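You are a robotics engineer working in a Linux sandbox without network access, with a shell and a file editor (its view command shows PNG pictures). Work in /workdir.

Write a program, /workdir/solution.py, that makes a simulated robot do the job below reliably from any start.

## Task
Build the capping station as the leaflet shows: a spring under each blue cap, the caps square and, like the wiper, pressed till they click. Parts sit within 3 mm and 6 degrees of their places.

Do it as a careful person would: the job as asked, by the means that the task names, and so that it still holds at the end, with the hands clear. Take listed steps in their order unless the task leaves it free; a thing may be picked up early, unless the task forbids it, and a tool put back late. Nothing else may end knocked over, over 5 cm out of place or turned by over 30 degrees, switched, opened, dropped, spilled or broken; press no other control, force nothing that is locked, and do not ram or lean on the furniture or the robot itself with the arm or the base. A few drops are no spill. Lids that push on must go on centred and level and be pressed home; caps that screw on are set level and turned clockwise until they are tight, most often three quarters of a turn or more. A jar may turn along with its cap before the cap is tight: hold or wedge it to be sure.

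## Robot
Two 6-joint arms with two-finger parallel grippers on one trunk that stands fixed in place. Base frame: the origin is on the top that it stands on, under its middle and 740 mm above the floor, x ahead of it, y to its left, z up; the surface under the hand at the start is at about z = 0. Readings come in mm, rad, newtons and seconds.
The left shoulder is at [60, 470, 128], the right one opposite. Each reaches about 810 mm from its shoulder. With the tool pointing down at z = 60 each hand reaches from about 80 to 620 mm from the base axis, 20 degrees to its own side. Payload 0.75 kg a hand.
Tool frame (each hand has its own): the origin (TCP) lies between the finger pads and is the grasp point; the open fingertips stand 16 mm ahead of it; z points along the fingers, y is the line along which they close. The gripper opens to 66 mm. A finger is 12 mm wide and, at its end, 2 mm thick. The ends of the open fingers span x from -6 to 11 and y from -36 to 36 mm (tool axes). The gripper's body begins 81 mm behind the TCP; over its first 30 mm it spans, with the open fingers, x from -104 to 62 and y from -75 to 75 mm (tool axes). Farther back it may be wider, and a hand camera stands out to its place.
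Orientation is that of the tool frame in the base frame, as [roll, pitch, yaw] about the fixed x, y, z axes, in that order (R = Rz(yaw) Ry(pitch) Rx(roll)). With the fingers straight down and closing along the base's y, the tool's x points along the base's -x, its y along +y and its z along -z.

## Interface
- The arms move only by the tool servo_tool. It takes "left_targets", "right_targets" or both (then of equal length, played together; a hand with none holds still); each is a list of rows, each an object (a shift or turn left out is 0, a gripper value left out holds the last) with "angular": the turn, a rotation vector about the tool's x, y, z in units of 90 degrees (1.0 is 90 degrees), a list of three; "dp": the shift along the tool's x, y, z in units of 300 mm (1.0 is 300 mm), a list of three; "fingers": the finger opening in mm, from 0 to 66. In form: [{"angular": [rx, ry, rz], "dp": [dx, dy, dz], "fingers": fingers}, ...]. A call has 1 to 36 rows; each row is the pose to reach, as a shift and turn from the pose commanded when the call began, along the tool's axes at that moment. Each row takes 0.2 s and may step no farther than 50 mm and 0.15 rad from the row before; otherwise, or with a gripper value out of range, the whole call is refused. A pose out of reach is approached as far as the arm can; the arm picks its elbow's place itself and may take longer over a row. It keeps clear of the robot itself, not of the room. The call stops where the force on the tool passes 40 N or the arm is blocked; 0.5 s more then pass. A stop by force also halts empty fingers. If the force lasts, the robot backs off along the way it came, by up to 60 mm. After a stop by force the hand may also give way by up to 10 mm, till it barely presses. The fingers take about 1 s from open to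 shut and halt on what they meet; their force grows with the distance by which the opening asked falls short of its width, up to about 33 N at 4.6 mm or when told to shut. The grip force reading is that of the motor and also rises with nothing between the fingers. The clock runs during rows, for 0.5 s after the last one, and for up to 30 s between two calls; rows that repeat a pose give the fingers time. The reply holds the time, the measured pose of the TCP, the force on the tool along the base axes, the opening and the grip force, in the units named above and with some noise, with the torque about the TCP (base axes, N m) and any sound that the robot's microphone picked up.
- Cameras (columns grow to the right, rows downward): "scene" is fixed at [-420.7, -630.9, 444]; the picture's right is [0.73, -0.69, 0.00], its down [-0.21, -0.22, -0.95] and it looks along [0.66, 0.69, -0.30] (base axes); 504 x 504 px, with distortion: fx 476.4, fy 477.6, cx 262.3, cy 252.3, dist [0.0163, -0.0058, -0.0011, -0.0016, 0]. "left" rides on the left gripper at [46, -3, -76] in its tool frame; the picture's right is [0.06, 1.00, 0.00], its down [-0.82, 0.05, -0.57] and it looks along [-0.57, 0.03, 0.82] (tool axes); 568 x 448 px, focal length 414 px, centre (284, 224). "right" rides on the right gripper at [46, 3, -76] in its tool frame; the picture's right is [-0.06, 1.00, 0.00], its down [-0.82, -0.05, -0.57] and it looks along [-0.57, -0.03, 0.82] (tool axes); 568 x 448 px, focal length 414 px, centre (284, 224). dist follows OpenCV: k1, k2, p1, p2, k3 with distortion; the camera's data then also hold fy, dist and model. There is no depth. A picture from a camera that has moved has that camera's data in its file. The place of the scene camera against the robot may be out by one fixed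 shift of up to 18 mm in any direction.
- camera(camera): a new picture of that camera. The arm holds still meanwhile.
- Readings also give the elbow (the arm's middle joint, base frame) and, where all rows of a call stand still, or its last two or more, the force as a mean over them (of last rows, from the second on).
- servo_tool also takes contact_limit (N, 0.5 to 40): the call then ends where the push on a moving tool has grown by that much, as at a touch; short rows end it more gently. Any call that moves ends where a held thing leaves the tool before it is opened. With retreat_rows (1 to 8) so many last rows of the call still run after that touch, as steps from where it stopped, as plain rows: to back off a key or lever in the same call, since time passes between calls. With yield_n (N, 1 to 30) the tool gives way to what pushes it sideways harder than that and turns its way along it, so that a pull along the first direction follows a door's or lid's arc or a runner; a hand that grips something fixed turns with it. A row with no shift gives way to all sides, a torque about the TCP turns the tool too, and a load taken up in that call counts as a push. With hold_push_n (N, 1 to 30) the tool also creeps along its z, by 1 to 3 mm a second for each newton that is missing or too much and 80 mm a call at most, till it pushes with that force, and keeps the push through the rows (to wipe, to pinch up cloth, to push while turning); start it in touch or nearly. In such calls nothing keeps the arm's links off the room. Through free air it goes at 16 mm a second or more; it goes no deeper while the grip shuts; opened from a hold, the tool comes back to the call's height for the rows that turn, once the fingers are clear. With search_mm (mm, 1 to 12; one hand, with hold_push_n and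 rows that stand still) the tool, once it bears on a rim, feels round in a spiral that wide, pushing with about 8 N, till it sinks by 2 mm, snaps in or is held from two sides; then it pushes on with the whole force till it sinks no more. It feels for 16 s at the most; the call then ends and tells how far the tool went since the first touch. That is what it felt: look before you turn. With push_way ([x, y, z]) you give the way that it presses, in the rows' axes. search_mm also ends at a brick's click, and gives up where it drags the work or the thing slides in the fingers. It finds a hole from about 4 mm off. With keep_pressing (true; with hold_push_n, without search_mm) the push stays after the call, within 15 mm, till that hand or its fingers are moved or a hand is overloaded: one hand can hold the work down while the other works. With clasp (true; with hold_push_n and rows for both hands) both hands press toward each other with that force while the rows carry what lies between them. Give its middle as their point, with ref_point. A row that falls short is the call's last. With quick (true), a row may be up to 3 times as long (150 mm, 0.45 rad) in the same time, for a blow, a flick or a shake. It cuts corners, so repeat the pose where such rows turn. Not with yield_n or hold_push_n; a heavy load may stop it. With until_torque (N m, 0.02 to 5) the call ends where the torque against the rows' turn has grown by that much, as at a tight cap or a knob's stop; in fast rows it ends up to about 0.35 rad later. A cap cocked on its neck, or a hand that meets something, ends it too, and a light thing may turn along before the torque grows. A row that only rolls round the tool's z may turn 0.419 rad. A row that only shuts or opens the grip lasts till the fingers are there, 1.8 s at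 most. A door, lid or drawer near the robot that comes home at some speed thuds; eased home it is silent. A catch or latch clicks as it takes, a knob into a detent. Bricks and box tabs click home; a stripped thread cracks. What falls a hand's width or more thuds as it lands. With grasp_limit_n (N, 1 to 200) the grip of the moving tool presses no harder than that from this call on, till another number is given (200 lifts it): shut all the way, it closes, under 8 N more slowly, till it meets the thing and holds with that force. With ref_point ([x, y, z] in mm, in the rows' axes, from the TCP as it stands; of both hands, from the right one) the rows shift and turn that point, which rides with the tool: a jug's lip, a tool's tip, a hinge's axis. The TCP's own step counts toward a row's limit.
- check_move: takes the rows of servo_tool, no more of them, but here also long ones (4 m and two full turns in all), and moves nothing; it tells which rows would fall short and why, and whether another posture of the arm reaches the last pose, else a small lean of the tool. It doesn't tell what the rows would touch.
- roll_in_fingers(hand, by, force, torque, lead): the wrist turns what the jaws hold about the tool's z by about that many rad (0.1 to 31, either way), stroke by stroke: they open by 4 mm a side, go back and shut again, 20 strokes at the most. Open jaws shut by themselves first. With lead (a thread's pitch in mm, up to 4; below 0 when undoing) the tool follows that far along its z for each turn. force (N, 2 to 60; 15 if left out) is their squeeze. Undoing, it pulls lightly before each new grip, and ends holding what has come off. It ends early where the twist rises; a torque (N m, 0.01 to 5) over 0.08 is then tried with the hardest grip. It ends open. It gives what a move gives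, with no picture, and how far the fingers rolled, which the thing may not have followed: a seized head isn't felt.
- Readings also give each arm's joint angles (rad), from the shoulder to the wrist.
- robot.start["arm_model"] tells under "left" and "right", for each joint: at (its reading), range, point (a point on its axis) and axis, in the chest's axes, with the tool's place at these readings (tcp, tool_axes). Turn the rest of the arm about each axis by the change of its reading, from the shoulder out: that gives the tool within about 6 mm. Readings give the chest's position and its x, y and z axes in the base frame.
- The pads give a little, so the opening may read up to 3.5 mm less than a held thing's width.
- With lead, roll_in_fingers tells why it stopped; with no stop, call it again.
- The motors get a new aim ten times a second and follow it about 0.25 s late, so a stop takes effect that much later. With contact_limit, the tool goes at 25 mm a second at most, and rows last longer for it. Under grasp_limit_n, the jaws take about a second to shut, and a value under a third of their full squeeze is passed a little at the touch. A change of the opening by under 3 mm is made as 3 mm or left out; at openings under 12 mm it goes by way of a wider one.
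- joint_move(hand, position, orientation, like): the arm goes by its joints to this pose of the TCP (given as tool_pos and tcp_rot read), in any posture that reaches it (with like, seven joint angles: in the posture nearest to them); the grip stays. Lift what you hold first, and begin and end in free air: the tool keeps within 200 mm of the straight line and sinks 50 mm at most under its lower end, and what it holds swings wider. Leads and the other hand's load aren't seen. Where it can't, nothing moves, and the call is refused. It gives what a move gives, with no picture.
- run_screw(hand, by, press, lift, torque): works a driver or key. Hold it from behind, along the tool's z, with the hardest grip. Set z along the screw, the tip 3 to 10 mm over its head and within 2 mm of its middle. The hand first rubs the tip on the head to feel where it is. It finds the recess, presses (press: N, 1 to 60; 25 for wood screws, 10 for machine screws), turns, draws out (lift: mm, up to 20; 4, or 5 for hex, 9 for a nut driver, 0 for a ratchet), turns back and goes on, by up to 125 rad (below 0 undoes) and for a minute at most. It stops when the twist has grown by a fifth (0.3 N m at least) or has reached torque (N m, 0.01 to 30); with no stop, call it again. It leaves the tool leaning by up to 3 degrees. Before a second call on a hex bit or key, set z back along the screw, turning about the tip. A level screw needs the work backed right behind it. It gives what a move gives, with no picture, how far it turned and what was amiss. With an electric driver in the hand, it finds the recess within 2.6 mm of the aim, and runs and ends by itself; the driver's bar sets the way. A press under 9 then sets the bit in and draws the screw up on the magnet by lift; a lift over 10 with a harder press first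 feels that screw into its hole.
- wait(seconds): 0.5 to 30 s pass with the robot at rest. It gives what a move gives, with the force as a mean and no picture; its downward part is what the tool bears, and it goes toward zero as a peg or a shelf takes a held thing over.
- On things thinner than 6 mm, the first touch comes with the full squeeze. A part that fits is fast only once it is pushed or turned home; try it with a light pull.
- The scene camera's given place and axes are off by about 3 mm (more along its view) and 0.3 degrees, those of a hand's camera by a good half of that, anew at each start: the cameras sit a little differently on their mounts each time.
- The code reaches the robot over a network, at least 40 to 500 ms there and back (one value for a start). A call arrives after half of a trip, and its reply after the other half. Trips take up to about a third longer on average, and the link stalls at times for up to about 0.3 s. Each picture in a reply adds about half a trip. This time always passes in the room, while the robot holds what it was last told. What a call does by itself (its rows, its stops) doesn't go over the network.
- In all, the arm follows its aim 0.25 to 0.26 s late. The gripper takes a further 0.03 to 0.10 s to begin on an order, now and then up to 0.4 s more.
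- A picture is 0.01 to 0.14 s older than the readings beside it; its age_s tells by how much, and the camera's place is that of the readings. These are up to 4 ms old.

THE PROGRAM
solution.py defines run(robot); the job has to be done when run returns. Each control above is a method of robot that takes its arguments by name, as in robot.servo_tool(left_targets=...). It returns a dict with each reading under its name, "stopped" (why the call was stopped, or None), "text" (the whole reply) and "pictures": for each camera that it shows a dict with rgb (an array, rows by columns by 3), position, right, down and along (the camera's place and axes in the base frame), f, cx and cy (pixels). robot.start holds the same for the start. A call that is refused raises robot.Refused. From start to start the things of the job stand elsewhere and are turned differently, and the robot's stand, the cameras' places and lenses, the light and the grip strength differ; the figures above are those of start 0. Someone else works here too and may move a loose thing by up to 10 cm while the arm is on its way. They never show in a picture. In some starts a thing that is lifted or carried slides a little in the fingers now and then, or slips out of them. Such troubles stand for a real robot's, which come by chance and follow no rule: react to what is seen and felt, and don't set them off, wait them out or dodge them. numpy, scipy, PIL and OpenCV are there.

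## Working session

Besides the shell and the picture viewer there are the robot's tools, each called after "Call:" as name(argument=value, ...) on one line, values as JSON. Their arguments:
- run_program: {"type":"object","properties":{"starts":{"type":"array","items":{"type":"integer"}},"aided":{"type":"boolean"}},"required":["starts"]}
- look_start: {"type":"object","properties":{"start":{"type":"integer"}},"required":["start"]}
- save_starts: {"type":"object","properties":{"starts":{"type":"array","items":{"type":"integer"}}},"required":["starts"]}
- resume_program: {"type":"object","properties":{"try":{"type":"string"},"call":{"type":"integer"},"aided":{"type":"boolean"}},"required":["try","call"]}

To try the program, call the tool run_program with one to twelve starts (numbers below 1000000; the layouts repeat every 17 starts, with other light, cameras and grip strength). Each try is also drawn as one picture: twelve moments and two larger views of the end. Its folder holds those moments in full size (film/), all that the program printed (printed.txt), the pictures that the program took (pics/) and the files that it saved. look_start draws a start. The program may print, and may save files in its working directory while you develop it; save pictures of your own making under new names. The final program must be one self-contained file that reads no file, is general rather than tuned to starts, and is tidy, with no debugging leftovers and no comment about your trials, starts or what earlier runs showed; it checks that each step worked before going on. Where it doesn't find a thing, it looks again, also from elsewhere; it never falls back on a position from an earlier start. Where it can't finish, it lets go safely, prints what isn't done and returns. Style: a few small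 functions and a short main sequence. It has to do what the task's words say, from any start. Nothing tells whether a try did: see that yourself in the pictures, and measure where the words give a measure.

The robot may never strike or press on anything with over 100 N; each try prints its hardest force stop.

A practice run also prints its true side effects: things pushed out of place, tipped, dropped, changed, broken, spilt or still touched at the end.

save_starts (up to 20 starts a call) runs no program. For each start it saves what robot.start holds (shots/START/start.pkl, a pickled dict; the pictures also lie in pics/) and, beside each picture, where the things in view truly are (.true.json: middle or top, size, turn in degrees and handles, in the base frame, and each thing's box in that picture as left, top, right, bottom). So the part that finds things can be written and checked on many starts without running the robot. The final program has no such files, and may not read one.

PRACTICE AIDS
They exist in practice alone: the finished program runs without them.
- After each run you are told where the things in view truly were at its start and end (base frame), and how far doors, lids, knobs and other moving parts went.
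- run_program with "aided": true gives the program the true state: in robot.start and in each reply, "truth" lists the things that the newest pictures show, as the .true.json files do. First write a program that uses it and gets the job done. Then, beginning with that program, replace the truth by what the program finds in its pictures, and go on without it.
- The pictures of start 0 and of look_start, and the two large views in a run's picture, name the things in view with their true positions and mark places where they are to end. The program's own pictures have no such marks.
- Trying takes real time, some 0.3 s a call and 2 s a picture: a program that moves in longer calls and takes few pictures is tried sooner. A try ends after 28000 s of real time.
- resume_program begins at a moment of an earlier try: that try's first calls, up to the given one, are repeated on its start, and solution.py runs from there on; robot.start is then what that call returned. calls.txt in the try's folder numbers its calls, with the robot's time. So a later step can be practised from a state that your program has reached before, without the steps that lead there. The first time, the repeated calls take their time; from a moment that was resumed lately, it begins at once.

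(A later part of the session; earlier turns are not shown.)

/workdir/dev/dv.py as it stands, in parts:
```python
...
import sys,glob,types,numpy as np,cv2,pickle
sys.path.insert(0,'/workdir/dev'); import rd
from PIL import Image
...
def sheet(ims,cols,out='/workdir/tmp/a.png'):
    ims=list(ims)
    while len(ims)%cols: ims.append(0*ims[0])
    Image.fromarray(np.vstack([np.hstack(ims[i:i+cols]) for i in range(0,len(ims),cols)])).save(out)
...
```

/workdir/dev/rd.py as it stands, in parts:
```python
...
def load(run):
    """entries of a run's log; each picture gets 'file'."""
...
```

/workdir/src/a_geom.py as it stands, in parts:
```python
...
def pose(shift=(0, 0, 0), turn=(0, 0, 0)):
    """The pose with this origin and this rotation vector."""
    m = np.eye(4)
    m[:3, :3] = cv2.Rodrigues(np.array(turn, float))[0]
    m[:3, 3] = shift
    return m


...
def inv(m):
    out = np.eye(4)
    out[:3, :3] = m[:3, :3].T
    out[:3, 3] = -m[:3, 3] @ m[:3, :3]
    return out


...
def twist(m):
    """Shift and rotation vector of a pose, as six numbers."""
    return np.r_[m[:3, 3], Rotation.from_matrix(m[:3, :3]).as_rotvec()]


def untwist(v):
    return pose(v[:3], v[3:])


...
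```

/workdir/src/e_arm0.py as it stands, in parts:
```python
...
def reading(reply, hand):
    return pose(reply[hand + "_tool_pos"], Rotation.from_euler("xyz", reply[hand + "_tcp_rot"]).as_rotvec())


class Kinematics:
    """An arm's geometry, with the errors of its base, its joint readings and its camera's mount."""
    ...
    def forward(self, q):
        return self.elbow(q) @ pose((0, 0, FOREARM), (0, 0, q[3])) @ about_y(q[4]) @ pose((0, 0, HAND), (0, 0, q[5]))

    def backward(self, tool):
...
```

View /workdir/tmp/a.png

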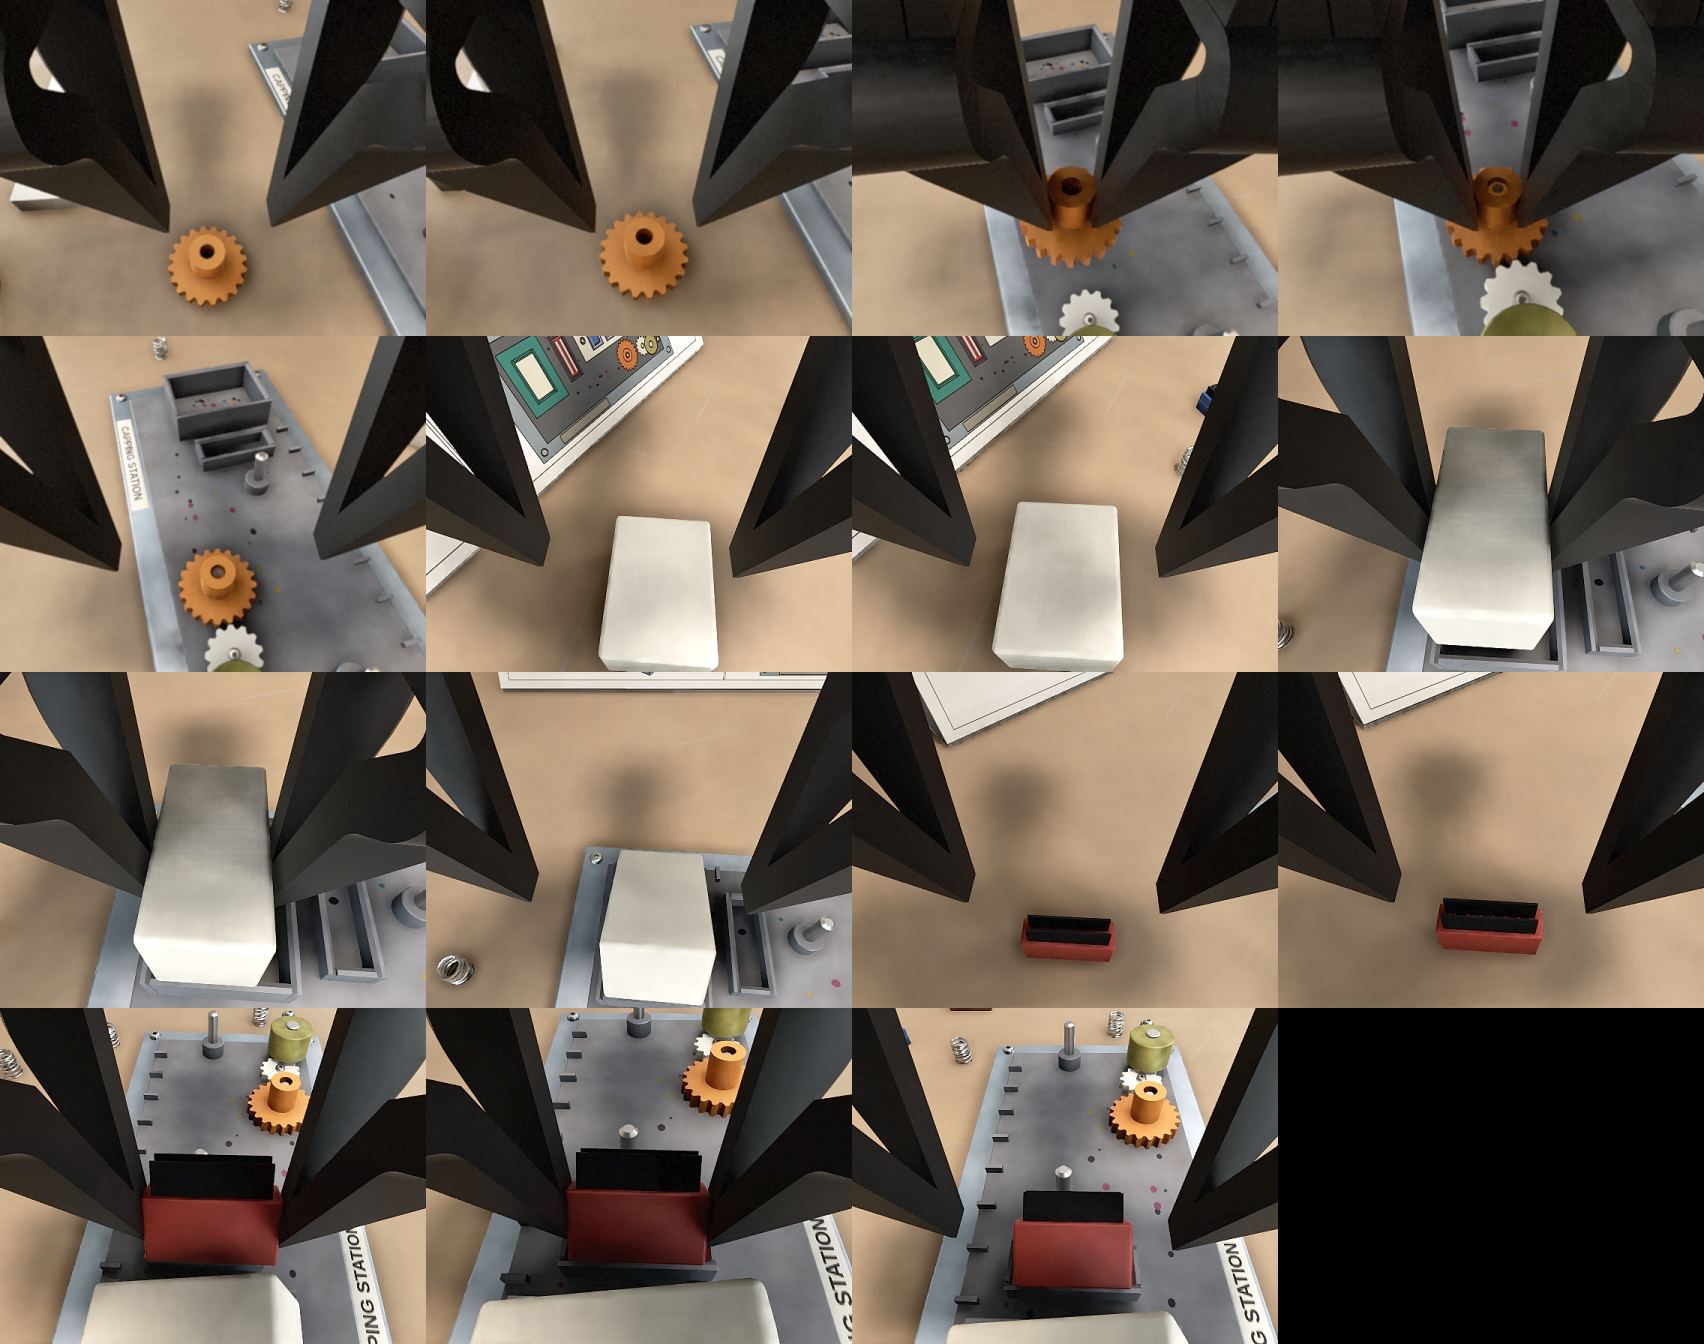

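```bash
cd /workdir && cat > dev/lag.py <<'E'
from dv import *
def chain(run,hand):
    """per call: commanded poses (belief by pure composition), measured joints; until the first stop"""
    L=rd.load(run); k=Kinematics(L[0]['rep'],hand); B=reading(L[0]['rep'],hand); out=[]; q=k.backward(B)
    for e in L[1:]:
        if e['name']=='joint_move' and e['kw']['hand']==hand:
            B=pose(e['kw']['position'],Rotation.from_euler('xyz',e['kw']['orientation']).as_rotvec()); out=[]; q=k.backward(reading(e['rep'],hand)); continue
        if e['name']!='servo_tool' or hand+'_targets' not in e['kw']: continue
        if e['rep']['stopped'] or 'hold_push_n' in e['kw']: break
        P=[B]+[B@pose(np.array(r['dp'])*300,np.array(r['angular'])*np.pi/2) for r in e['kw'][hand+'_targets']]; B=P[-1]
        q1=k.backward(reading(e['rep'],hand)); out.append(dict(n=e['n'],P=P,q0=q,q=q1,tag=e['tag'],short='short' in e['rep']['text'],F=e['rep'][hand+'_wrist_force'])); q=q1
    return k,reading(L[0]['rep'],hand),out
def sync(k,B0,C):
    def res(x):
        E=B0@untwist(x[:6]*[1,1,1,.001,.001,.001])@inv(B0); R=[]
        for c in C:
            a=k.backward(E@c['P'][-1]); b=k.backward(E@c['P'][max(0,len(c['P'])-6)]); w=abs(a-b)>.02
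            R.append(((a-c['q'])*1000-x[6:]*np.sign(a-b))*w)
        return np.r_[np.ravel(R),x[:6]*.3]
    x=least_squares(res,np.ones(12),loss='soft_l1').x; E=B0@untwist(x[:6]*[1,1,1,.001,.001,.001])@inv(B0)
    for c in C: c['A']=np.array([k.backward(E@p) for p in c['P']])
    return x
E
cat > tmp/t15.py <<'E'
import sys; sys.path.insert(0,'/workdir/dev')
from lag import *
import matplotlib; matplotlib.use('Agg'); import matplotlib.pyplot as plt
fig,ax=plt.subplots(4,6,figsize=(18,11))
for i,(run,h) in enumerate([('012','left'),('012','right'),('011_start24','right'),('011_start27','left')]):
    k,B0,C=chain(run,h); print(run,h,len(C),sync(k,B0,C),sum(c['short'] for c in C))
    for j in range(6):
        d=np.array([c['A'][-1,j]-c['A'][max(0,len(c['A'])-6),j] for c in C]); lag=np.array([c['A'][-1,j]-c['q'][j] for c in C])*1000
        r=np.array([np.hypot(*(c['P'][-1][:3,3]-k.shoulder)[:2]) for c in C]); ax[i,j].scatter(r,lag,c=np.clip(d,-.03,.03),cmap='coolwarm',vmin=-.03,vmax=.03,edgecolors='k',linewidths=.3); ax[i,j].grid(); ax[i,j].set_title(f'{run} {h} j{j+1}')
plt.tight_layout(); plt.savefig('/workdir/tmp/a.png',dpi=85)
E
python tmp/t15.py
```

```text
Traceback (most recent call last):
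  File "/workdir/tmp/t15.py", line 3, in <module>
    import matplotlib; matplotlib.use('Agg'); import matplotlib.pyplot as plt
    ^^^^^^^^^^^^^^^^^
ModuleNotFoundError: No module named 'matplotlib'
```

View /workdir/tmp/a.png

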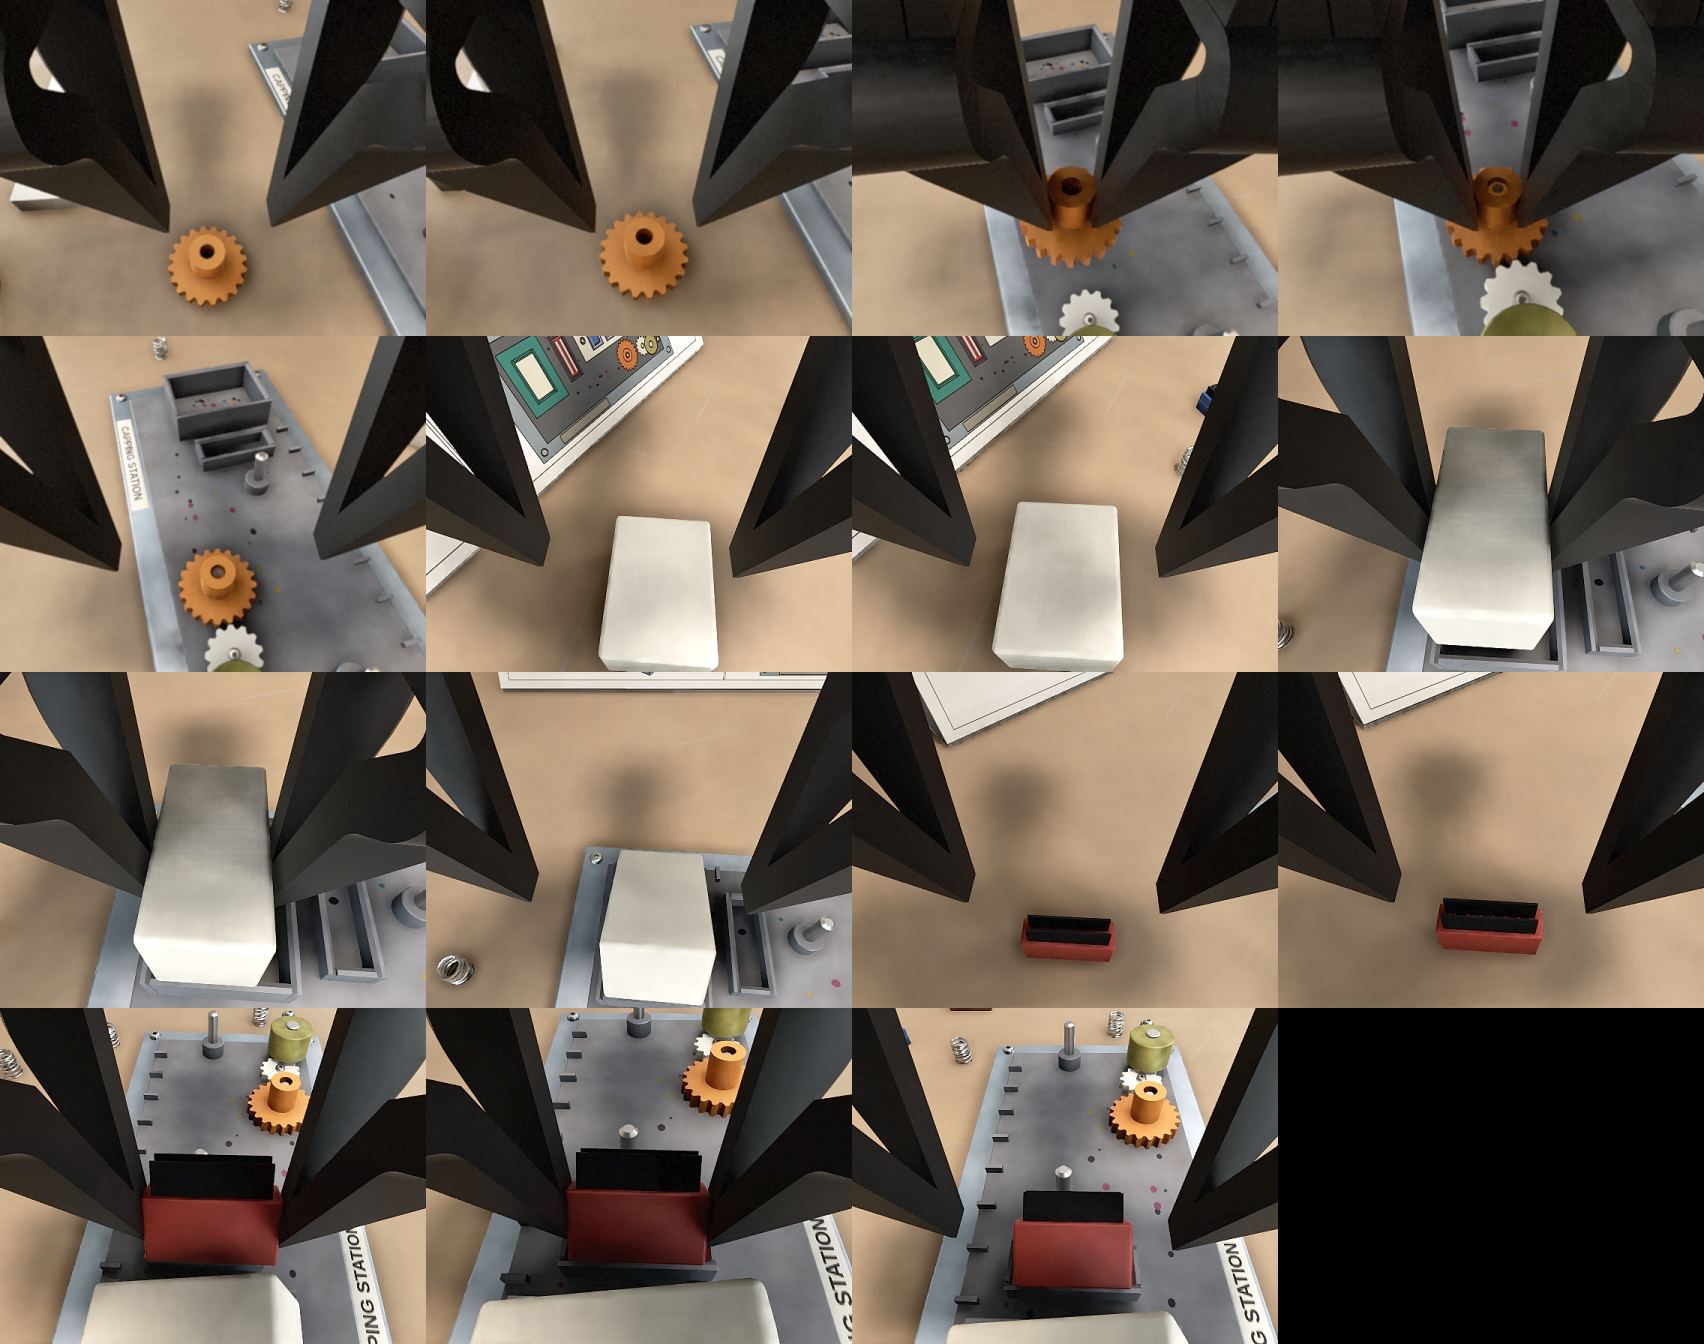

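```bash
cd /workdir && cat >> dev/dv.py <<'E'
def scatter(x,y,c=None,title='',size=(270,200),xr=None,yr=None):
    w,h=size; im=np.full((h,w,3),255,np.uint8); x=np.asarray(x,float); y=np.asarray(y,float); xr=xr or (x.min(),x.max()+1e-9); yr=yr or (y.min(),y.max()+1e-9)
    X=lambda v:int(25+(v-xr[0])/(xr[1]-xr[0])*(w-32)); Y=lambda v:int(h-16-(v-yr[0])/(yr[1]-yr[0])*(h-34))
    for v in np.linspace(*yr,5): cv2.line(im,(25,Y(v)),(w,Y(v)),(215,)*3); cv2.putText(im,f'{v:.3g}',(0,Y(v)+3),0,.3,(0,0,0))
    for v in np.linspace(*xr,5): cv2.line(im,(X(v),14),(X(v),h-14),(215,)*3); cv2.putText(im,f'{v:.3g}',(X(v)-14,h-3),0,.3,(0,0,0))
    for i in range(len(x)):
        col=(0,0,0) if c is None else c[i] if np.ndim(c[i]) else (int(128+127*c[i]),int(200*(1-abs(c[i]))),int(128-127*c[i])); cv2.circle(im,(X(x[i]),Y(y[i])),2,tuple(map(int,col)),-1)
    cv2.putText(im,title,(30,11),0,.4,(0,0,0)); return im
E
cat > tmp/t15.py <<'E'
import sys; sys.path.insert(0,'/workdir/dev')
from lag import *
ims=[]
for i,(run,h) in enumerate([('012','left'),('012','right'),('011_start24','right'),('011_start27','left')]):
    k,B0,C=chain(run,h); print(run,h,len(C),sync(k,B0,C),sum(c['short'] for c in C))
    for j in range(6):
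        d=np.array([c['A'][-1,j]-c['A'][max(0,len(c['A'])-6),j] for c in C]); lag=np.array([c['A'][-1,j]-c['q'][j] for c in C])*1000
        r=np.array([np.hypot(*(c['P'][-1][:3,3]-k.shoulder)[:2]) for c in C]); ims.append(scatter(r,lag,np.clip(d/.02,-1,1),f'{run} {h} j{j+1}',yr=(-20,20),xr=(200,600)))
sheet(ims,6)
E
python tmp/t15.py
```

```text
012 left 51 [-1.39  1.28 -2.62  9.97 -3.24 -3.71  1.34  9.2   6.22  1.    3.1   6.75] 0
012 right 52 [-1.64 -0.1   1.94  2.44  0.94  7.48 -1.65 11.02  6.31 15.8   3.02  6.92] 0
011_start24 right 37 [-0.67  0.11  0.73 -0.27 -0.02  6.06  3.08  7.55  7.87  1.    4.99  8.92] 0
011_start27 left 33 [-0.63  0.8  -2.97 12.93 -0.18 -1.76  2.3   8.3   6.2   0.05  4.23  5.64] 0
```

View /workdir/tmp/a.png

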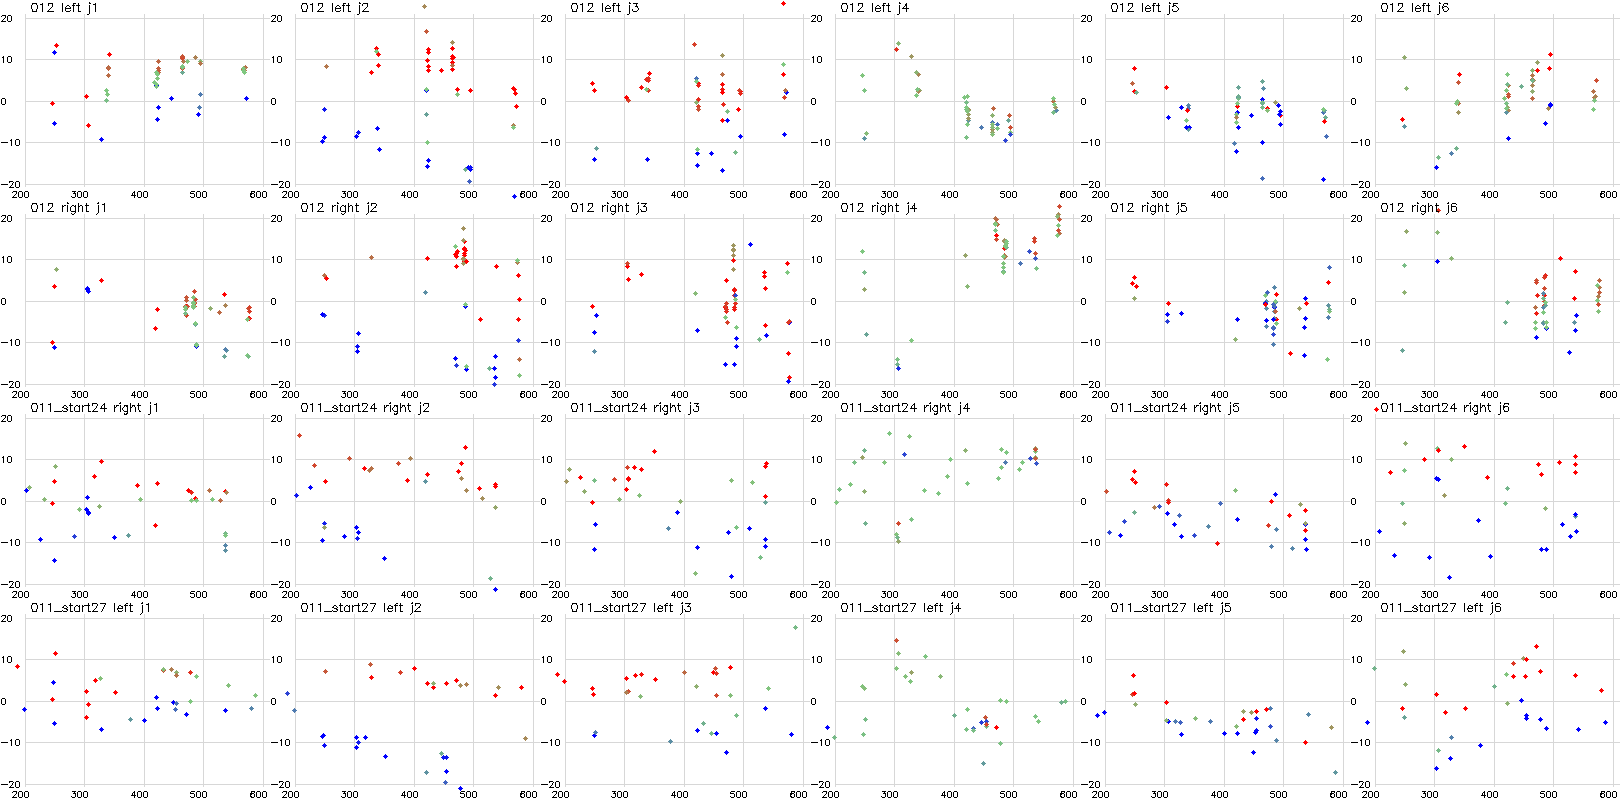

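```bash
cd /workdir && cat > tmp/t16.py <<'E'
import sys; sys.path.insert(0,'/workdir/dev')
from lag import *
np.set_printoptions(precision=1,suppress=True,linewidth=200,formatter={'float':lambda x:f'{x:6.1f}'})
k,B0,C=chain('012','right')
for c in C:
    A=np.array([k.backward(p) for p in c['P']])
    print(f"{c['n']:3d} {len(A)-1:2d}",c['q']*57.3,'d',np.clip((A[-1]-A[max(0,len(A)-7)])*1000,-99,99),'lag',(A[-1]-c['q'])*1000)
E
python tmp/t16.py; cat dev/exp3.py | head -40
```

```text
  1 19 [  -0.3   -9.7   95.9    0.6   93.9   -0.3] d [ -99.0  -42.8   55.9   -0.8  -19.6  -99.0] lag [   2.4  -12.2    3.6  -11.4   -1.1    1.6]
 17  8 [  -0.4   -3.2   91.3   -0.0  119.0   -0.4] d [   4.0   99.0  -79.8   -7.5   99.0    3.5] lag [   8.1    5.2   -8.2   -9.2    7.3    8.8]
 19 10 [  15.0   -2.5   93.8    0.0   93.8    0.1] d [  99.0   10.1   36.7    1.5  -99.0    3.1] lag [   5.9    8.0    3.6   -7.9    0.7    3.6]
 21  9 [  30.1   -3.2   91.4   -0.3  119.1    0.1] d [  99.0  -21.7  -40.5    2.1   99.0   -1.6] lag [   4.9   -7.5   -9.2    1.4    9.2    1.8]
 23 10 [  45.1   16.2   70.1   -0.3   99.5    0.3] d [  99.0   99.0  -99.0    2.9  -99.0   -1.0] lag [   1.9    4.3   -5.8    4.4   -2.4   -3.9]
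 25 10 [  72.2   16.0   69.7   -0.3  100.0    0.3] d [  99.0   -8.5    3.0    4.1    2.3   -1.9] lag [  -0.6   -6.0    5.6   10.7   -7.8   -6.6]
 27 10 [  90.2   -3.4   91.8   -0.3  118.9    0.3] d [  99.0  -99.0   99.0    0.0   99.0   -3.2] lag [  -2.2  -11.1    0.7   11.2    7.4  -11.6]
 29  8 [  60.2   -3.2   91.9   -0.1  119.3   -0.3] d [ -99.0   11.9   -8.3   -2.0    4.0   -0.7] lag [  -7.1   -0.6  -11.2    5.8    3.9   -1.6]
 31 20 [  -0.1   -9.3   95.8    0.5   93.9   -0.3] d [ -99.0  -24.7   16.8   -2.1  -92.0    2.1] lag [   2.3  -11.0    4.3  -12.7    0.6    8.7]
 50 23 [  61.7   26.3   75.1    7.2   78.2    1.7] d [  99.0   99.0  -59.8   23.0  -43.8    4.2] lag [   4.0    4.3  -10.0   13.1   -0.8   -2.2]
 52  7 [  65.1   26.0   83.7    8.1   50.7    1.6] d [  58.4  -31.9   99.0   16.2  -99.0   -6.5] lag [   7.1  -24.7   12.1   15.6  -12.4   -7.4]
 54 24 [  62.9   38.4   56.4    8.0   83.7  -79.2] d [  -7.5   35.0  -71.5   -1.0   85.8  -99.0] lag [  -6.3   -0.9   -0.5    8.3   -1.7   -5.5]
 56 21 [  65.2   30.7   65.3    3.2   74.1 -150.5] d [   9.6  -30.2   31.1  -15.5  -32.2  -99.0] lag [   4.7  -26.9    8.9   11.0   -4.2   -9.1]
 58 36 [  68.5   55.1   29.3   -7.0  114.9  -35.0] d [   3.8   29.1  -40.5  -11.8   46.8   99.0] lag [   4.3  -20.1   34.7    9.1  -20.9    9.9]
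 60 35 [  65.1   39.2   56.8    7.6   83.7   83.1] d [  -5.1  -20.6   32.9   18.7  -37.8   99.0] lag [  -7.7  -29.5   13.8   15.6   -7.4   -1.2]
 62 21 [  61.9   30.4   66.2   12.9   73.6  154.0] d [ -10.0  -27.2   28.1   16.8  -31.3   99.0] lag [  -6.2  -21.6   -0.3   12.4    1.1    5.0]
 64 31 [  70.1   28.6   65.0    2.0   77.6   38.4] d [  13.6   -3.1   -2.2  -17.0    6.0  -99.0] lag [   3.1  -24.9   -3.3   12.2   -1.6  -13.9]
 66 14 [  76.8   25.7   82.8    7.9   70.6    1.2] d [  45.7  -19.9   99.0   41.0  -49.0  -99.0] lag [   5.0  -24.5   11.0   15.6   -4.3   -9.8]
 68 10 [  77.2   26.5   85.4    7.8   67.0   -0.3] d [  12.9   38.4   28.2   10.1  -10.7   10.6] lag [   5.1    2.2    4.7   19.6   -0.2   -2.5]
 69 12 [  77.2   26.7   84.9    8.3   67.2   -0.5] d [  13.8   42.2   19.3   14.5   -7.8   14.5] lag [   7.4    1.7    3.9   14.5   -0.2    4.1]
 70 12 [  77.5   26.7   84.7    7.8   67.3    0.3] d [  15.8   42.5   16.8   11.2   -7.3   20.5] lag [   2.9    2.4    5.8   19.3   -1.9   -3.9]
 71 12 [  77.1   26.9   84.8    8.3   67.5   -0.4] d [  12.7   43.3   17.8   14.5   -8.5   15.3] lag [   6.5   -0.6    4.3   14.5   -6.1    3.4]
 72 12 [  77.3   26.6   85.0    7.9   66.8    0.1] d [  14.9   40.9   16.8   11.3  -12.2   20.1] lag [   5.0    2.9    1.2   18.1    2.1    0.5]
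 74  9 [  77.4   28.6   87.1    8.0   63.5   -0.5] d [   0.4   24.9   17.3    2.5  -36.7   -2.2] lag [   4.8    4.1    5.4   18.3   -0.9   -7.6]
 75  1 [  77.4   28.6   87.3    8.0   63.3   -0.5] d [   0.0    0.0    0.0    0.0    0.0    0.0] lag [   4.4    4.0    2.6   18.1    1.0   -7.6]
 76  6 [  77.4   26.1   85.8    7.9   68.0   -0.5] d [  -1.8  -70.6  -38.3   -2.6   80.4    0.5] lag [   3.4  -22.8   -9.2   16.7   -0.6   -6.1]
 77 11 [  64.7   28.3   77.4    7.9   74.0   -6.5] d [ -99.0   35.5  -80.2   -2.9   57.1  -61.0] lag [  -5.3    1.0   -3.4   13.4   -4.2   -8.6]
 79  9 [  64.7   29.6   79.4    8.3   70.4   -6.8] d [  14.1   43.9   20.3   13.9   -7.6   15.1] lag [   5.4    2.3    8.7   11.3   -2.3    1.1]
 80 12 [  64.7   29.3   79.5    7.9   70.2   -6.4] d [  15.1   40.6   22.1    7.7   -9.4   18.8] lag [   6.3    2.8    8.4   11.1   -0.4   -2.9]
 81 12 [  64.8   29.3   79.8    7.6   70.0   -6.5] d [  16.1   40.4   22.2    6.2   -8.2   16.4] lag [   5.1    3.8    3.8   14.7    3.3   -2.0]
 82 12 [  64.6   29.5   79.4    8.0   70.7   -6.9] d [  15.3   41.1   18.6    8.8   -5.0   16.6] lag [   7.8    0.9    7.2   10.8   -4.1    3.7]
 83 12 [  64.9   29.1   79.7    7.6   70.2   -6.3] d [  17.3   39.0   20.6    6.3  -10.3   21.2] lag [   4.2    5.8    4.5   14.8   -1.1   -0.6]
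 84 12 [  64.7   29.4   79.5    8.0   70.2   -6.8] d [  14.8   42.5   18.8    8.9   -8.9   18.7] lag [   5.9    3.7    5.4   11.1   -0.1    4.3]
 85  5 [  64.7   29.9   80.0    8.0   69.3   -6.9] d [   0.6    6.6   19.2   -3.0  -19.3   -6.4] lag [   6.4    1.6   15.9    7.5   -4.2   -0.1]
 86  3 [  64.7   30.2   80.3    8.1   68.8   -7.1] d [  -0.9    5.0    5.6    0.2  -10.6   -6.4] lag [   5.3    1.4   17.1    7.3   -6.5   -3.4]
 87  3 [  64.8   30.5   80.5    8.0   68.3   -7.0] d [   0.2    5.1    5.5    0.4   -9.1   -3.1] lag [   4.3    0.5   18.5    9.5   -6.2   -7.2]
 88  2 [  64.8   30.5   81.1    8.0   67.5   -7.2] d [   0.2    5.2    5.3    0.1   -9.3   -0.1] lag [   4.5    5.9   13.7    8.3   -0.8   -4.8]
 89  2 [  64.7   31.1   81.1    8.0   67.1   -7.5] d [   0.2    5.3    5.1    0.1  -12.9   -1.8] lag [   5.1    1.3   18.5    8.4   -8.1   -1.4]
 90  3 [  64.8   31.0   81.3    7.9   66.9   -7.4] d [   0.2    5.5    4.9    0.1   -7.3   -5.2] lag [   4.0    8.9   19.7   11.2  -10.4   -7.4]
 92  1 [  64.8   31.0   81.3    7.8   67.0   -7.9] d [  -4.2  -19.0  -13.2    1.6   10.2   -4.0] lag [  -0.1   -9.8    7.4   13.8   -2.5   -3.0]
 93  1 [  64.8   30.9   81.3    7.8   66.8   -7.9] d [   0.0    0.0    0.0    0.0    0.0    0.0] lag [   0.1   -9.5    6.5   13.5    0.1   -2.3]
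 94 10 [  64.7   28.1   77.6    7.7   73.9   -7.9] d [  -1.4  -29.7  -44.4   -0.5   74.1    0.3] lag [  -5.0  -24.8   -5.5   14.9    2.2   -7.2]
 95  1 [  64.7   28.1   77.3    7.7   74.3   -7.8] d [   0.0    0.0    0.0    0.0    0.0    0.0] lag [  -5.2  -24.3   -0.9   14.3   -5.0   -8.2]
 97 24 [  -0.9   -9.2   95.8    1.2   94.0   -1.5] d [ -99.0  -93.4   48.3  -21.8   51.0   20.1] lag [   1.9   -7.7    0.4  -13.6    3.4   14.0]
147 32 [  83.9   53.2   32.8    7.5   93.7    8.7] d [  99.0   90.0  -90.4   11.9   -2.2   14.8] lag [   2.8  -15.3   15.9   15.5  -10.4    0.3]
149 10 [  85.3   52.1   38.2    7.5   89.2    9.4] d [  15.8   42.3   18.0    7.4   -6.5   15.0] lag [   2.8   -7.8   12.6   20.3   -7.4   -2.3]
150 13 [  85.1   51.6   39.2    8.1   89.3    8.9] d [  14.3   23.1   27.0   14.8   -8.8    9.1] lag [   5.3  -18.0    4.5   16.3   -9.9   -0.3]
151 12 [  85.2   51.5   39.3    7.9   88.4    8.8] d [  16.0   11.0   22.4   13.1  -11.3    9.7] lag [   5.5  -27.8   -1.5   19.1    2.1    1.9]
152 11 [  85.2   51.1   38.2    7.8   89.5    8.8] d [  16.6    0.7   16.6   15.0   -2.1   11.5] lag [   4.7  -31.6   12.1   22.1   -7.9    3.6]
154 15 [  85.4   52.8   44.2    7.8   83.1    8.9] d [   0.4    9.1   40.2    2.0  -50.4    0.3] lag [   2.5   -3.5   24.6   19.9  -30.6    2.5]
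155  1 [  85.8   52.8   44.3    8.1   82.5    9.1] d [   0.0    0.0    0.0    0.0    0.0    0.0] lag [  -6.1   -2.9   22.4   15.2  -19.4   -1.2]
156  6 [  85.8   52.8   40.4    8.0   87.3    9.3] d [  -1.4  -19.6  -93.8   -0.2   99.0    0.9] lag [  -6.3  -23.2   -2.2   17.6   -1.5   -3.9]
def run(robot):
    np.set_printoptions(precision=1,suppress=True,linewidth=200)
    robot=Logged(robot); b=B(robot); h='right'
    b.move('left',[300,350,200],DOWN)
    R=Rz(90)@DOWN
    b.move(h,[270,-60,150],R,0); b.move(h,[270,-60,90],R,0)
    a=A(b,h); a.sync(); rng=np.random.default_rng(0)
    f=np.array([3.5,11,8,3,3,3])*1e-3
    def err(G):
        M=pose(b.last,h); return '%.1f/%.1f/%.1f'%(np.linalg.norm((G-M)[:2,3]),(M-G)[2,3],np.degrees(np.linalg.norm(rvec(G[:3,:3]@M[:3,:3].T))))
    for mode in ('int','play','dither','dither2','redo'):
        robot.tag=mode
        for trial in range(5):
            G=T(np.array([270,-50,90])+rng.uniform(-15,15,3),R@rot(rng.uniform(-.03,.03,3))); out=[]; s=np.zeros(6)
            for it in range(7):
                q=a.q(); qg=a.k.ik(G,q); d=qg-q
                if mode=='int': a.send([a.qc+d/2,a.qc+d] if it==0 else [a.qc+d])
                elif mode=='play':
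                    if it==0: s=np.sign(d); a.send([a.qc+d/2,a.qc+d])
                    else:
                        mv=abs(d)>np.array([.5,.7,.7,1.5,1.5,2])*1e-3
                        s2=np.where(mv,np.sign(d),s); c=a.qc+d*mv+(s2-s)*f*.8; s=s2; a.send([c])
                elif mode in('dither','dither2'):
                    c=a.qc+d*(1 if it==0 else .8); am=(2.5,-2.1,1.7,-1.4,1.1,-.8,.5,0) if mode=='dither' else (2,2,-1.6,-1.6,1.3,1.3,-1,-1,.7,.7,0)
                    a.send([(a.qc+c)/2]+[c+k*f*[1,1,-1,1,1,1] for k in am])
                elif mode=='redo':
                    c=a.qc+d; v=f*[1,-1,1,1,-1,1]
                    a.send([(a.qc+c)/2,c+3*v,c+3*v,c+2*v,c+v,c+.4*v,c])
                out.append(err(G))
            print(mode,' '.join(out))
```

```bash
cd /workdir && cat > tmp/t17.py <<'E'
import sys; sys.path.insert(0,'/workdir/dev')
from dv import *
np.set_printoptions(precision=2,suppress=True,linewidth=200)
L=rd.load('012'); k=Kinematics(L[0]['rep'],'right')
print(L[101]['rep'].keys())
R=[e['rep'] for e in L[98:146] if 'clock' in e['rep']]   # right arm at rest
for key in('right_tool_pos','right_tcp_rot','right_joint angles','right_elbow'):
    X=np.array([r[key] for r in R]); X=np.unwrap(X,axis=0); print(key,X[:2],'sd',X.std(0)*(1000 if 'rot' in key or 'ang' in key else 1))
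print(np.array([k.backward(reading(r,'right')) for r in R]).std(0)*1000)
# camera pose against the readings
for h in('left','right'):
    k=Kinematics(L[0]['rep'],h); A=[];B=[];Cc=[];last=None
    for e in L:
        if 'clock' in e['rep']: last=e['rep']
        p=e['rep']['pictures'].get(h)
        if p:
            cam=pose(p['position'],Rotation.from_matrix(np.transpose([p[x] for x in('right','down','along')])).as_rotvec()); q=np.delete(last[h+'_joint angles'],2)
            A.append(twist(inv(reading(last,h))@cam)); B.append(q-k.backward(reading(last,h))); Cc.append(np.r_[q,k.backward(cam@inv(k.mount))])
    print(h,'mount sd',np.std(A,0)*[1,1,1,1e3,1e3,1e3]); print(np.array(Cc)[:3].round(3)); print(p)
E
python tmp/t17.py
```

```text
dict_keys(['stopped', 'text', 'clock', 'left_tool_pos', 'left_tcp_rot', 'left_wrist_force', 'left_moment', 'left_opening', 'left_finger_force', 'left_joint angles', 'left_elbow', 'right_tool_pos', 'right_tcp_rot', 'right_wrist_force', 'right_moment', 'right_opening', 'right_finger_force', 'right_joint angles', 'right_elbow', "left joints allow a turn about the tool's z of", 'chest position', 'chest axes', 'truth', 'pictures'])
right_tool_pos [[ 367.4 -471.2  251.7]
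 [ 367.3 -471.3  251.9]] sd [0.27 0.46 0.4 ]
right_tcp_rot [[ 3.12 -0.01 -3.13]
 [ 3.12 -0.01 -3.13]] sd [0.92 1.6  2.02]
right_joint angles [[-0.02 -0.16  0.    1.68  0.02  1.64 -0.03]
 [-0.02 -0.16  0.    1.68  0.02  1.64 -0.03]] sd [1.55 1.79 0.   0.5  0.99 0.   0.93]
right_elbow [[  70.  -470.1  434.1]
 [  70.  -470.1  434.1]] sd [0.6  0.09 0.07]
[1.29 1.76 0.76 0.9  0.62 0.96]
left mount sd [0.18 0.15 0.16 1.48 1.28 0.67]
[[ 0.97  0.69  0.55  0.    1.93  0.97 -0.97  0.69  0.55 -0.    1.93 -0.97]
 [-0.01 -0.07  1.6   0.01  2.07 -0.02  0.01 -0.07  1.6  -0.01  2.07  0.01]
 [ 0.25 -0.04  1.64  0.01  1.64 -0.01 -0.25 -0.04  1.64 -0.01  1.64  0.01]]
None
right mount sd [0.35 0.39 0.21 1.51 1.29 0.65]
[[ 0.68  0.01  1.43  0.    1.72  0.67  0.68  0.01  1.43  0.    1.72  0.67]
 [-0.01 -0.06  1.59  0.    2.08 -0.01 -0.01 -0.06  1.59  0.    2.08 -0.01]
 [ 0.26 -0.04  1.64  0.    1.64  0.    0.26 -0.04  1.64  0.    1.64  0.  ]]
None
```

```bash
cd /workdir && cat > tmp/t18.py <<'E'
import sys; sys.path.insert(0,'/workdir/dev')
from dv import *
np.set_printoptions(precision=1,suppress=True,linewidth=200)
L=rd.load('012'); k=Kinematics(L[0]['rep'],'right')
R=[e['rep'] for e in L[97:146] if 'clock' in e['rep']]
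Q=lambda r,h:np.delete(r[h+'_joint angles'],2)*[1,1,1,1,1,1]
for r in R[:14]+R[-3:]: print(r['clock'],r['right_tool_pos'],r['right_tcp_rot'],r['right_joint angles'],r['right_elbow'],r['chest position'],r['chest axes'][0])
for h in('left','right'):
    k=Kinematics(L[0]['rep'],h); sg=np.array([-k.side,1,1,1,1,k.side]); R=[e['rep'] for e in L if 'clock' in e['rep']]
    A=np.array([Q(r,h) for r in R]); B=np.array([k.backward(reading(r,h)) for r in R]); sg=np.sign((A*B).sum(0)); print(h,sg,((A*sg-B)*1000).mean(0),((A*sg-B)*1000).std(0))
    E=np.array([twist(inv(k.forward(a*sg))@reading(r,h)) for a,r in zip(A,R)])*[1,1,1,1e3,1e3,1e3]; print(E.mean(0).round(2),E.std(0).round(2).tolist())
    Cm=[];last=None
    for e in L:
        if 'clock' in e['rep']: last=e['rep']
        p=e['rep']['pictures'].get(h)
        if p:
            cam=pose(p['position'],Rotation.from_matrix(np.transpose([p[x] for x in('right','down','along')])).as_rotvec()); Cm.append(twist(inv(k.forward(Q(last,h)*sg))@cam))
    print(' cam vs joints',(np.std(Cm,0)*[1,1,1,1e3,1e3,1e3]).round(2).tolist())
print(L[78]['rep']['pictures'], L[77]['rep']['pictures'].keys())
E
python tmp/t18.py
```

```text
222.0 [367.9, -470.8, 251.9] [3.121, -0.01, -3.129] [-0.016, -0.161, 0.0, 1.672, 0.019, 1.642, -0.026] [70.9, -469.9, 433.9] [-0.1, -0.1, 128.0] [1.0, 0.0, 0.0]
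227.1 [367.4, -471.2, 251.7] [3.123, -0.01, -3.131] [-0.016, -0.162, 0.0, 1.676, 0.019, 1.641, -0.026] [70.0, -470.1, 434.1] [-0.1, -0.1, 128.0] [1.0, 0.0, 0.0]
229.8 [367.3, -471.3, 251.9] [3.123, -0.008, -3.131] [-0.017, -0.164, 0.0, 1.676, 0.019, 1.641, -0.026] [70.0, -470.1, 434.1] [-0.1, -0.1, 128.0] [1.0, 0.0, 0.0]
233.0 [367.2, -471.4, 252.0] [3.122, -0.009, -3.133] [-0.017, -0.164, 0.0, 1.676, 0.019, 1.641, -0.026] [70.0, -470.1, 434.1] [-0.1, -0.1, 128.0] [1.0, 0.0, 0.0]
236.2 [367.1, -471.6, 252.1] [3.122, -0.009, -3.133] [-0.017, -0.164, 0.0, 1.676, 0.019, 1.641, -0.026] [70.0, -470.1, 434.1] [-0.1, -0.1, 128.0] [1.0, 0.0, 0.0]
238.6 [367.0, -471.7, 252.1] [3.122, -0.009, -3.133] [-0.017, -0.166, 0.0, 1.676, 0.019, 1.641, -0.026] [68.9, -470.0, 434.0] [-0.1, -0.1, 128.0] [1.0, 0.0, 0.0]
239.7 [367.0, -471.7, 252.2] [3.122, -0.009, -3.133] [-0.017, -0.166, 0.0, 1.676, 0.019, 1.641, -0.026] [68.9, -470.0, 434.0] [-0.1, -0.1, 128.0] [1.0, 0.0, 0.0001]
241.3 [367.0, -471.8, 252.2] [3.122, -0.009, -3.135] [-0.017, -0.166, 0.0, 1.676, 0.019, 1.641, -0.024] [68.9, -470.0, 434.0] [-0.1, -0.1, 128.0] [1.0, 0.0, 0.0]
245.5 [366.7, -471.7, 252.1] [3.122, -0.009, -3.135] [-0.019, -0.166, 0.0, 1.676, 0.019, 1.641, -0.024] [68.9, -470.0, 434.0] [-0.1, -0.1, 128.0] [1.0, 0.0, 0.0]
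248.2 [366.7, -471.8, 252.2] [3.122, -0.007, -3.135] [-0.019, -0.166, 0.0, 1.676, 0.019, 1.641, -0.024] [68.9, -470.0, 434.0] [-0.1, -0.1, 128.0] [1.0, 0.0, 0.0]
251.0 [366.6, -471.8, 252.3] [3.122, -0.007, -3.135] [-0.019, -0.166, 0.0, 1.676, 0.019, 1.641, -0.024] [68.9, -470.0, 434.0] [-0.1, -0.1, 128.0] [1.0, 0.0, 0.0]
253.8 [366.6, -471.9, 252.3] [3.122, -0.007, -3.135] [-0.019, -0.166, 0.0, 1.676, 0.019, 1.641, -0.024] [68.9, -470.0, 434.0] [-0.1, -0.1, 128.0] [1.0, 0.0, 0.0]
256.5 [366.5, -472.0, 252.4] [3.122, -0.007, -3.136] [-0.019, -0.168, 0.0, 1.676, 0.019, 1.641, -0.024] [68.9, -470.0, 434.0] [-0.1, -0.1, 128.0] [1.0, 0.0, 0.0]
258.1 [366.5, -472.0, 252.4] [3.122, -0.007, -3.136] [-0.019, -0.168, 0.0, 1.676, 0.019, 1.641, -0.024] [68.9, -470.0, 434.0] [-0.1, -0.1, 128.0] [1.0, 0.0, 0.0001]
312.6 [366.4, -472.7, 253.1] [3.124, -0.005, -3.138] [-0.021, -0.169, 0.0, 1.677, 0.017, 1.641, -0.023] [68.1, -470.2, 433.9] [-0.1, -0.1, 128.0] [1.0, 0.0, 0.0003]
315.0 [366.4, -472.7, 253.1] [3.124, -0.005, -3.138] [-0.021, -0.169, 0.0, 1.677, 0.017, 1.641, -0.023] [68.1, -470.2, 433.9] [-0.1, -0.1, 128.0] [1.0, 0.0, 0.0]
315.9 [366.4, -472.7, 253.1] [3.124, -0.005, -3.138] [-0.021, -0.169, 0.0, 1.677, 0.017, 1.641, -0.023] [68.1, -470.2, 433.9] [-0.1, -0.1, 128.0] [1.0, 0.0, 0.0]
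left [-1.  1.  1. -1.  1. -1.] [0.  0.2 0.2 0.  0.5 1. ] [0.7 0.9 1.  0.8 1.  1.1]
[-0.1 -0.  -0.1  0.1 -0.9 -0.9] [0.21, 0.27, 0.35, 0.82, 1.2, 0.98]
 cam vs joints [0.2, 0.25, 0.29, 1.66, 1.45, 0.73]
right [1. 1. 1. 1. 1. 1.] [-0.   0.2 -0.  -0.3  0.7 -0.6] [0.8 0.8 1.2 0.8 1.1 0.9]
[-0.1  0.1 -0.1 -0.2 -0.9  0.6] [0.21, 0.32, 0.3, 0.82, 1.19, 0.92]
 cam vs joints [0.31, 0.5, 0.3, 2.01, 1.42, 1.02]
{'right': {'position': array([233.2, -67.6, 160.1]), 'right': array([-0.9,  0.4,  0.1]), 'down': array([0.4, 0.7, 0.6]), 'along': array([ 0.1,  0.6, -0.8]), 'f': 414.1, 'cx': 284.0, 'cy': 224.0, 'age_s': 0.044, 'file': '/workdir/runs/012_start17/pics/102_right.png'}} dict_keys([])
```

```bash
cd /workdir && cat > tmp/t19.py <<'E'
import sys; sys.path.insert(0,'/workdir/dev')
from lag import *
np.set_printoptions(precision=2,suppress=True,linewidth=200)
def jac(k,q):
    T=k.forward(q); return np.array([np.r_[(k.forward(q+d)-T)[:3,3]/1e-5/1000,T[:3,:3]@twist(inv(T)@k.forward(q+d))[3:]/1e-5] for d in 1e-5*np.eye(6)]).T
ims=[]
for run,h in[('012','left'),('012','right'),('011_start24','right'),('011_start27','left')]:
    L=rd.load(run); k,B0,C=chain(run,h); reps={e['n']:e['rep'] for e in L}
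    tau=np.array([-jac(k,c['q']).T@np.r_[reps[c['n']][h+'_wrist_force'],reps[c['n']][h+'_moment']] for c in C])
    def lag(x): 
        E=B0@untwist(x[:6]*[1,1,1,.001,.001,.001])@inv(B0); return np.array([k.backward(E@c['P'][-1])-c['q'] for c in C])*1000
    def res(x): return (lag(x)-tau*x[6:]).ravel()
    f=least_squares(res,np.r_[np.zeros(6),3,3,3,30,30,30],loss='soft_l1'); x=f.x; print(run,h,x[:6],'mrad/Nm',x[6:],'res',f.fun.reshape(-1,6).std(0)); G=lag(x)
    for j in range(6):
        d=np.array([k.backward(c['P'][-1])[j]-k.backward(c['P'][max(0,len(c['P'])-6)])[j] for c in C]); ims.append(scatter(tau[:,j],G[:,j],np.clip(d/.02,-1,1),f'{run} {h} j{j+1}',yr=(-24,24)))
sheet(ims,6)
E
python tmp/t19.py
```

```text
012 left [ 1.52 -0.08 -6.33 14.23 -9.62  2.94] mrad/Nm [ 4.12  2.97  3.55  8.82  0.48 42.8 ] res [4.36 9.44 5.68 3.52 4.86 4.43]
012 right [ -0.79  -0.51  -3.09  -2.19 -13.26   4.43] mrad/Nm [ 3.33  1.39  3.39 10.23  0.21 54.32] res [ 3.99 10.65  6.26  4.25  5.55  4.31]
011_start24 right [ -0.85   0.18  -3.37  -3.58 -11.27   3.01] mrad/Nm [ 10.33   2.13   5.69   2.85   1.04 157.38] res [ 4.86 10.35  5.79  2.93  4.59  5.08]
011_start27 left [-0.08  0.82 -6.28 16.58 -5.93 -0.64] mrad/Nm [ 12.31   1.01   3.6   10.15   0.31 120.02] res [3.37 9.08 4.31 4.13 3.75 4.09]
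```

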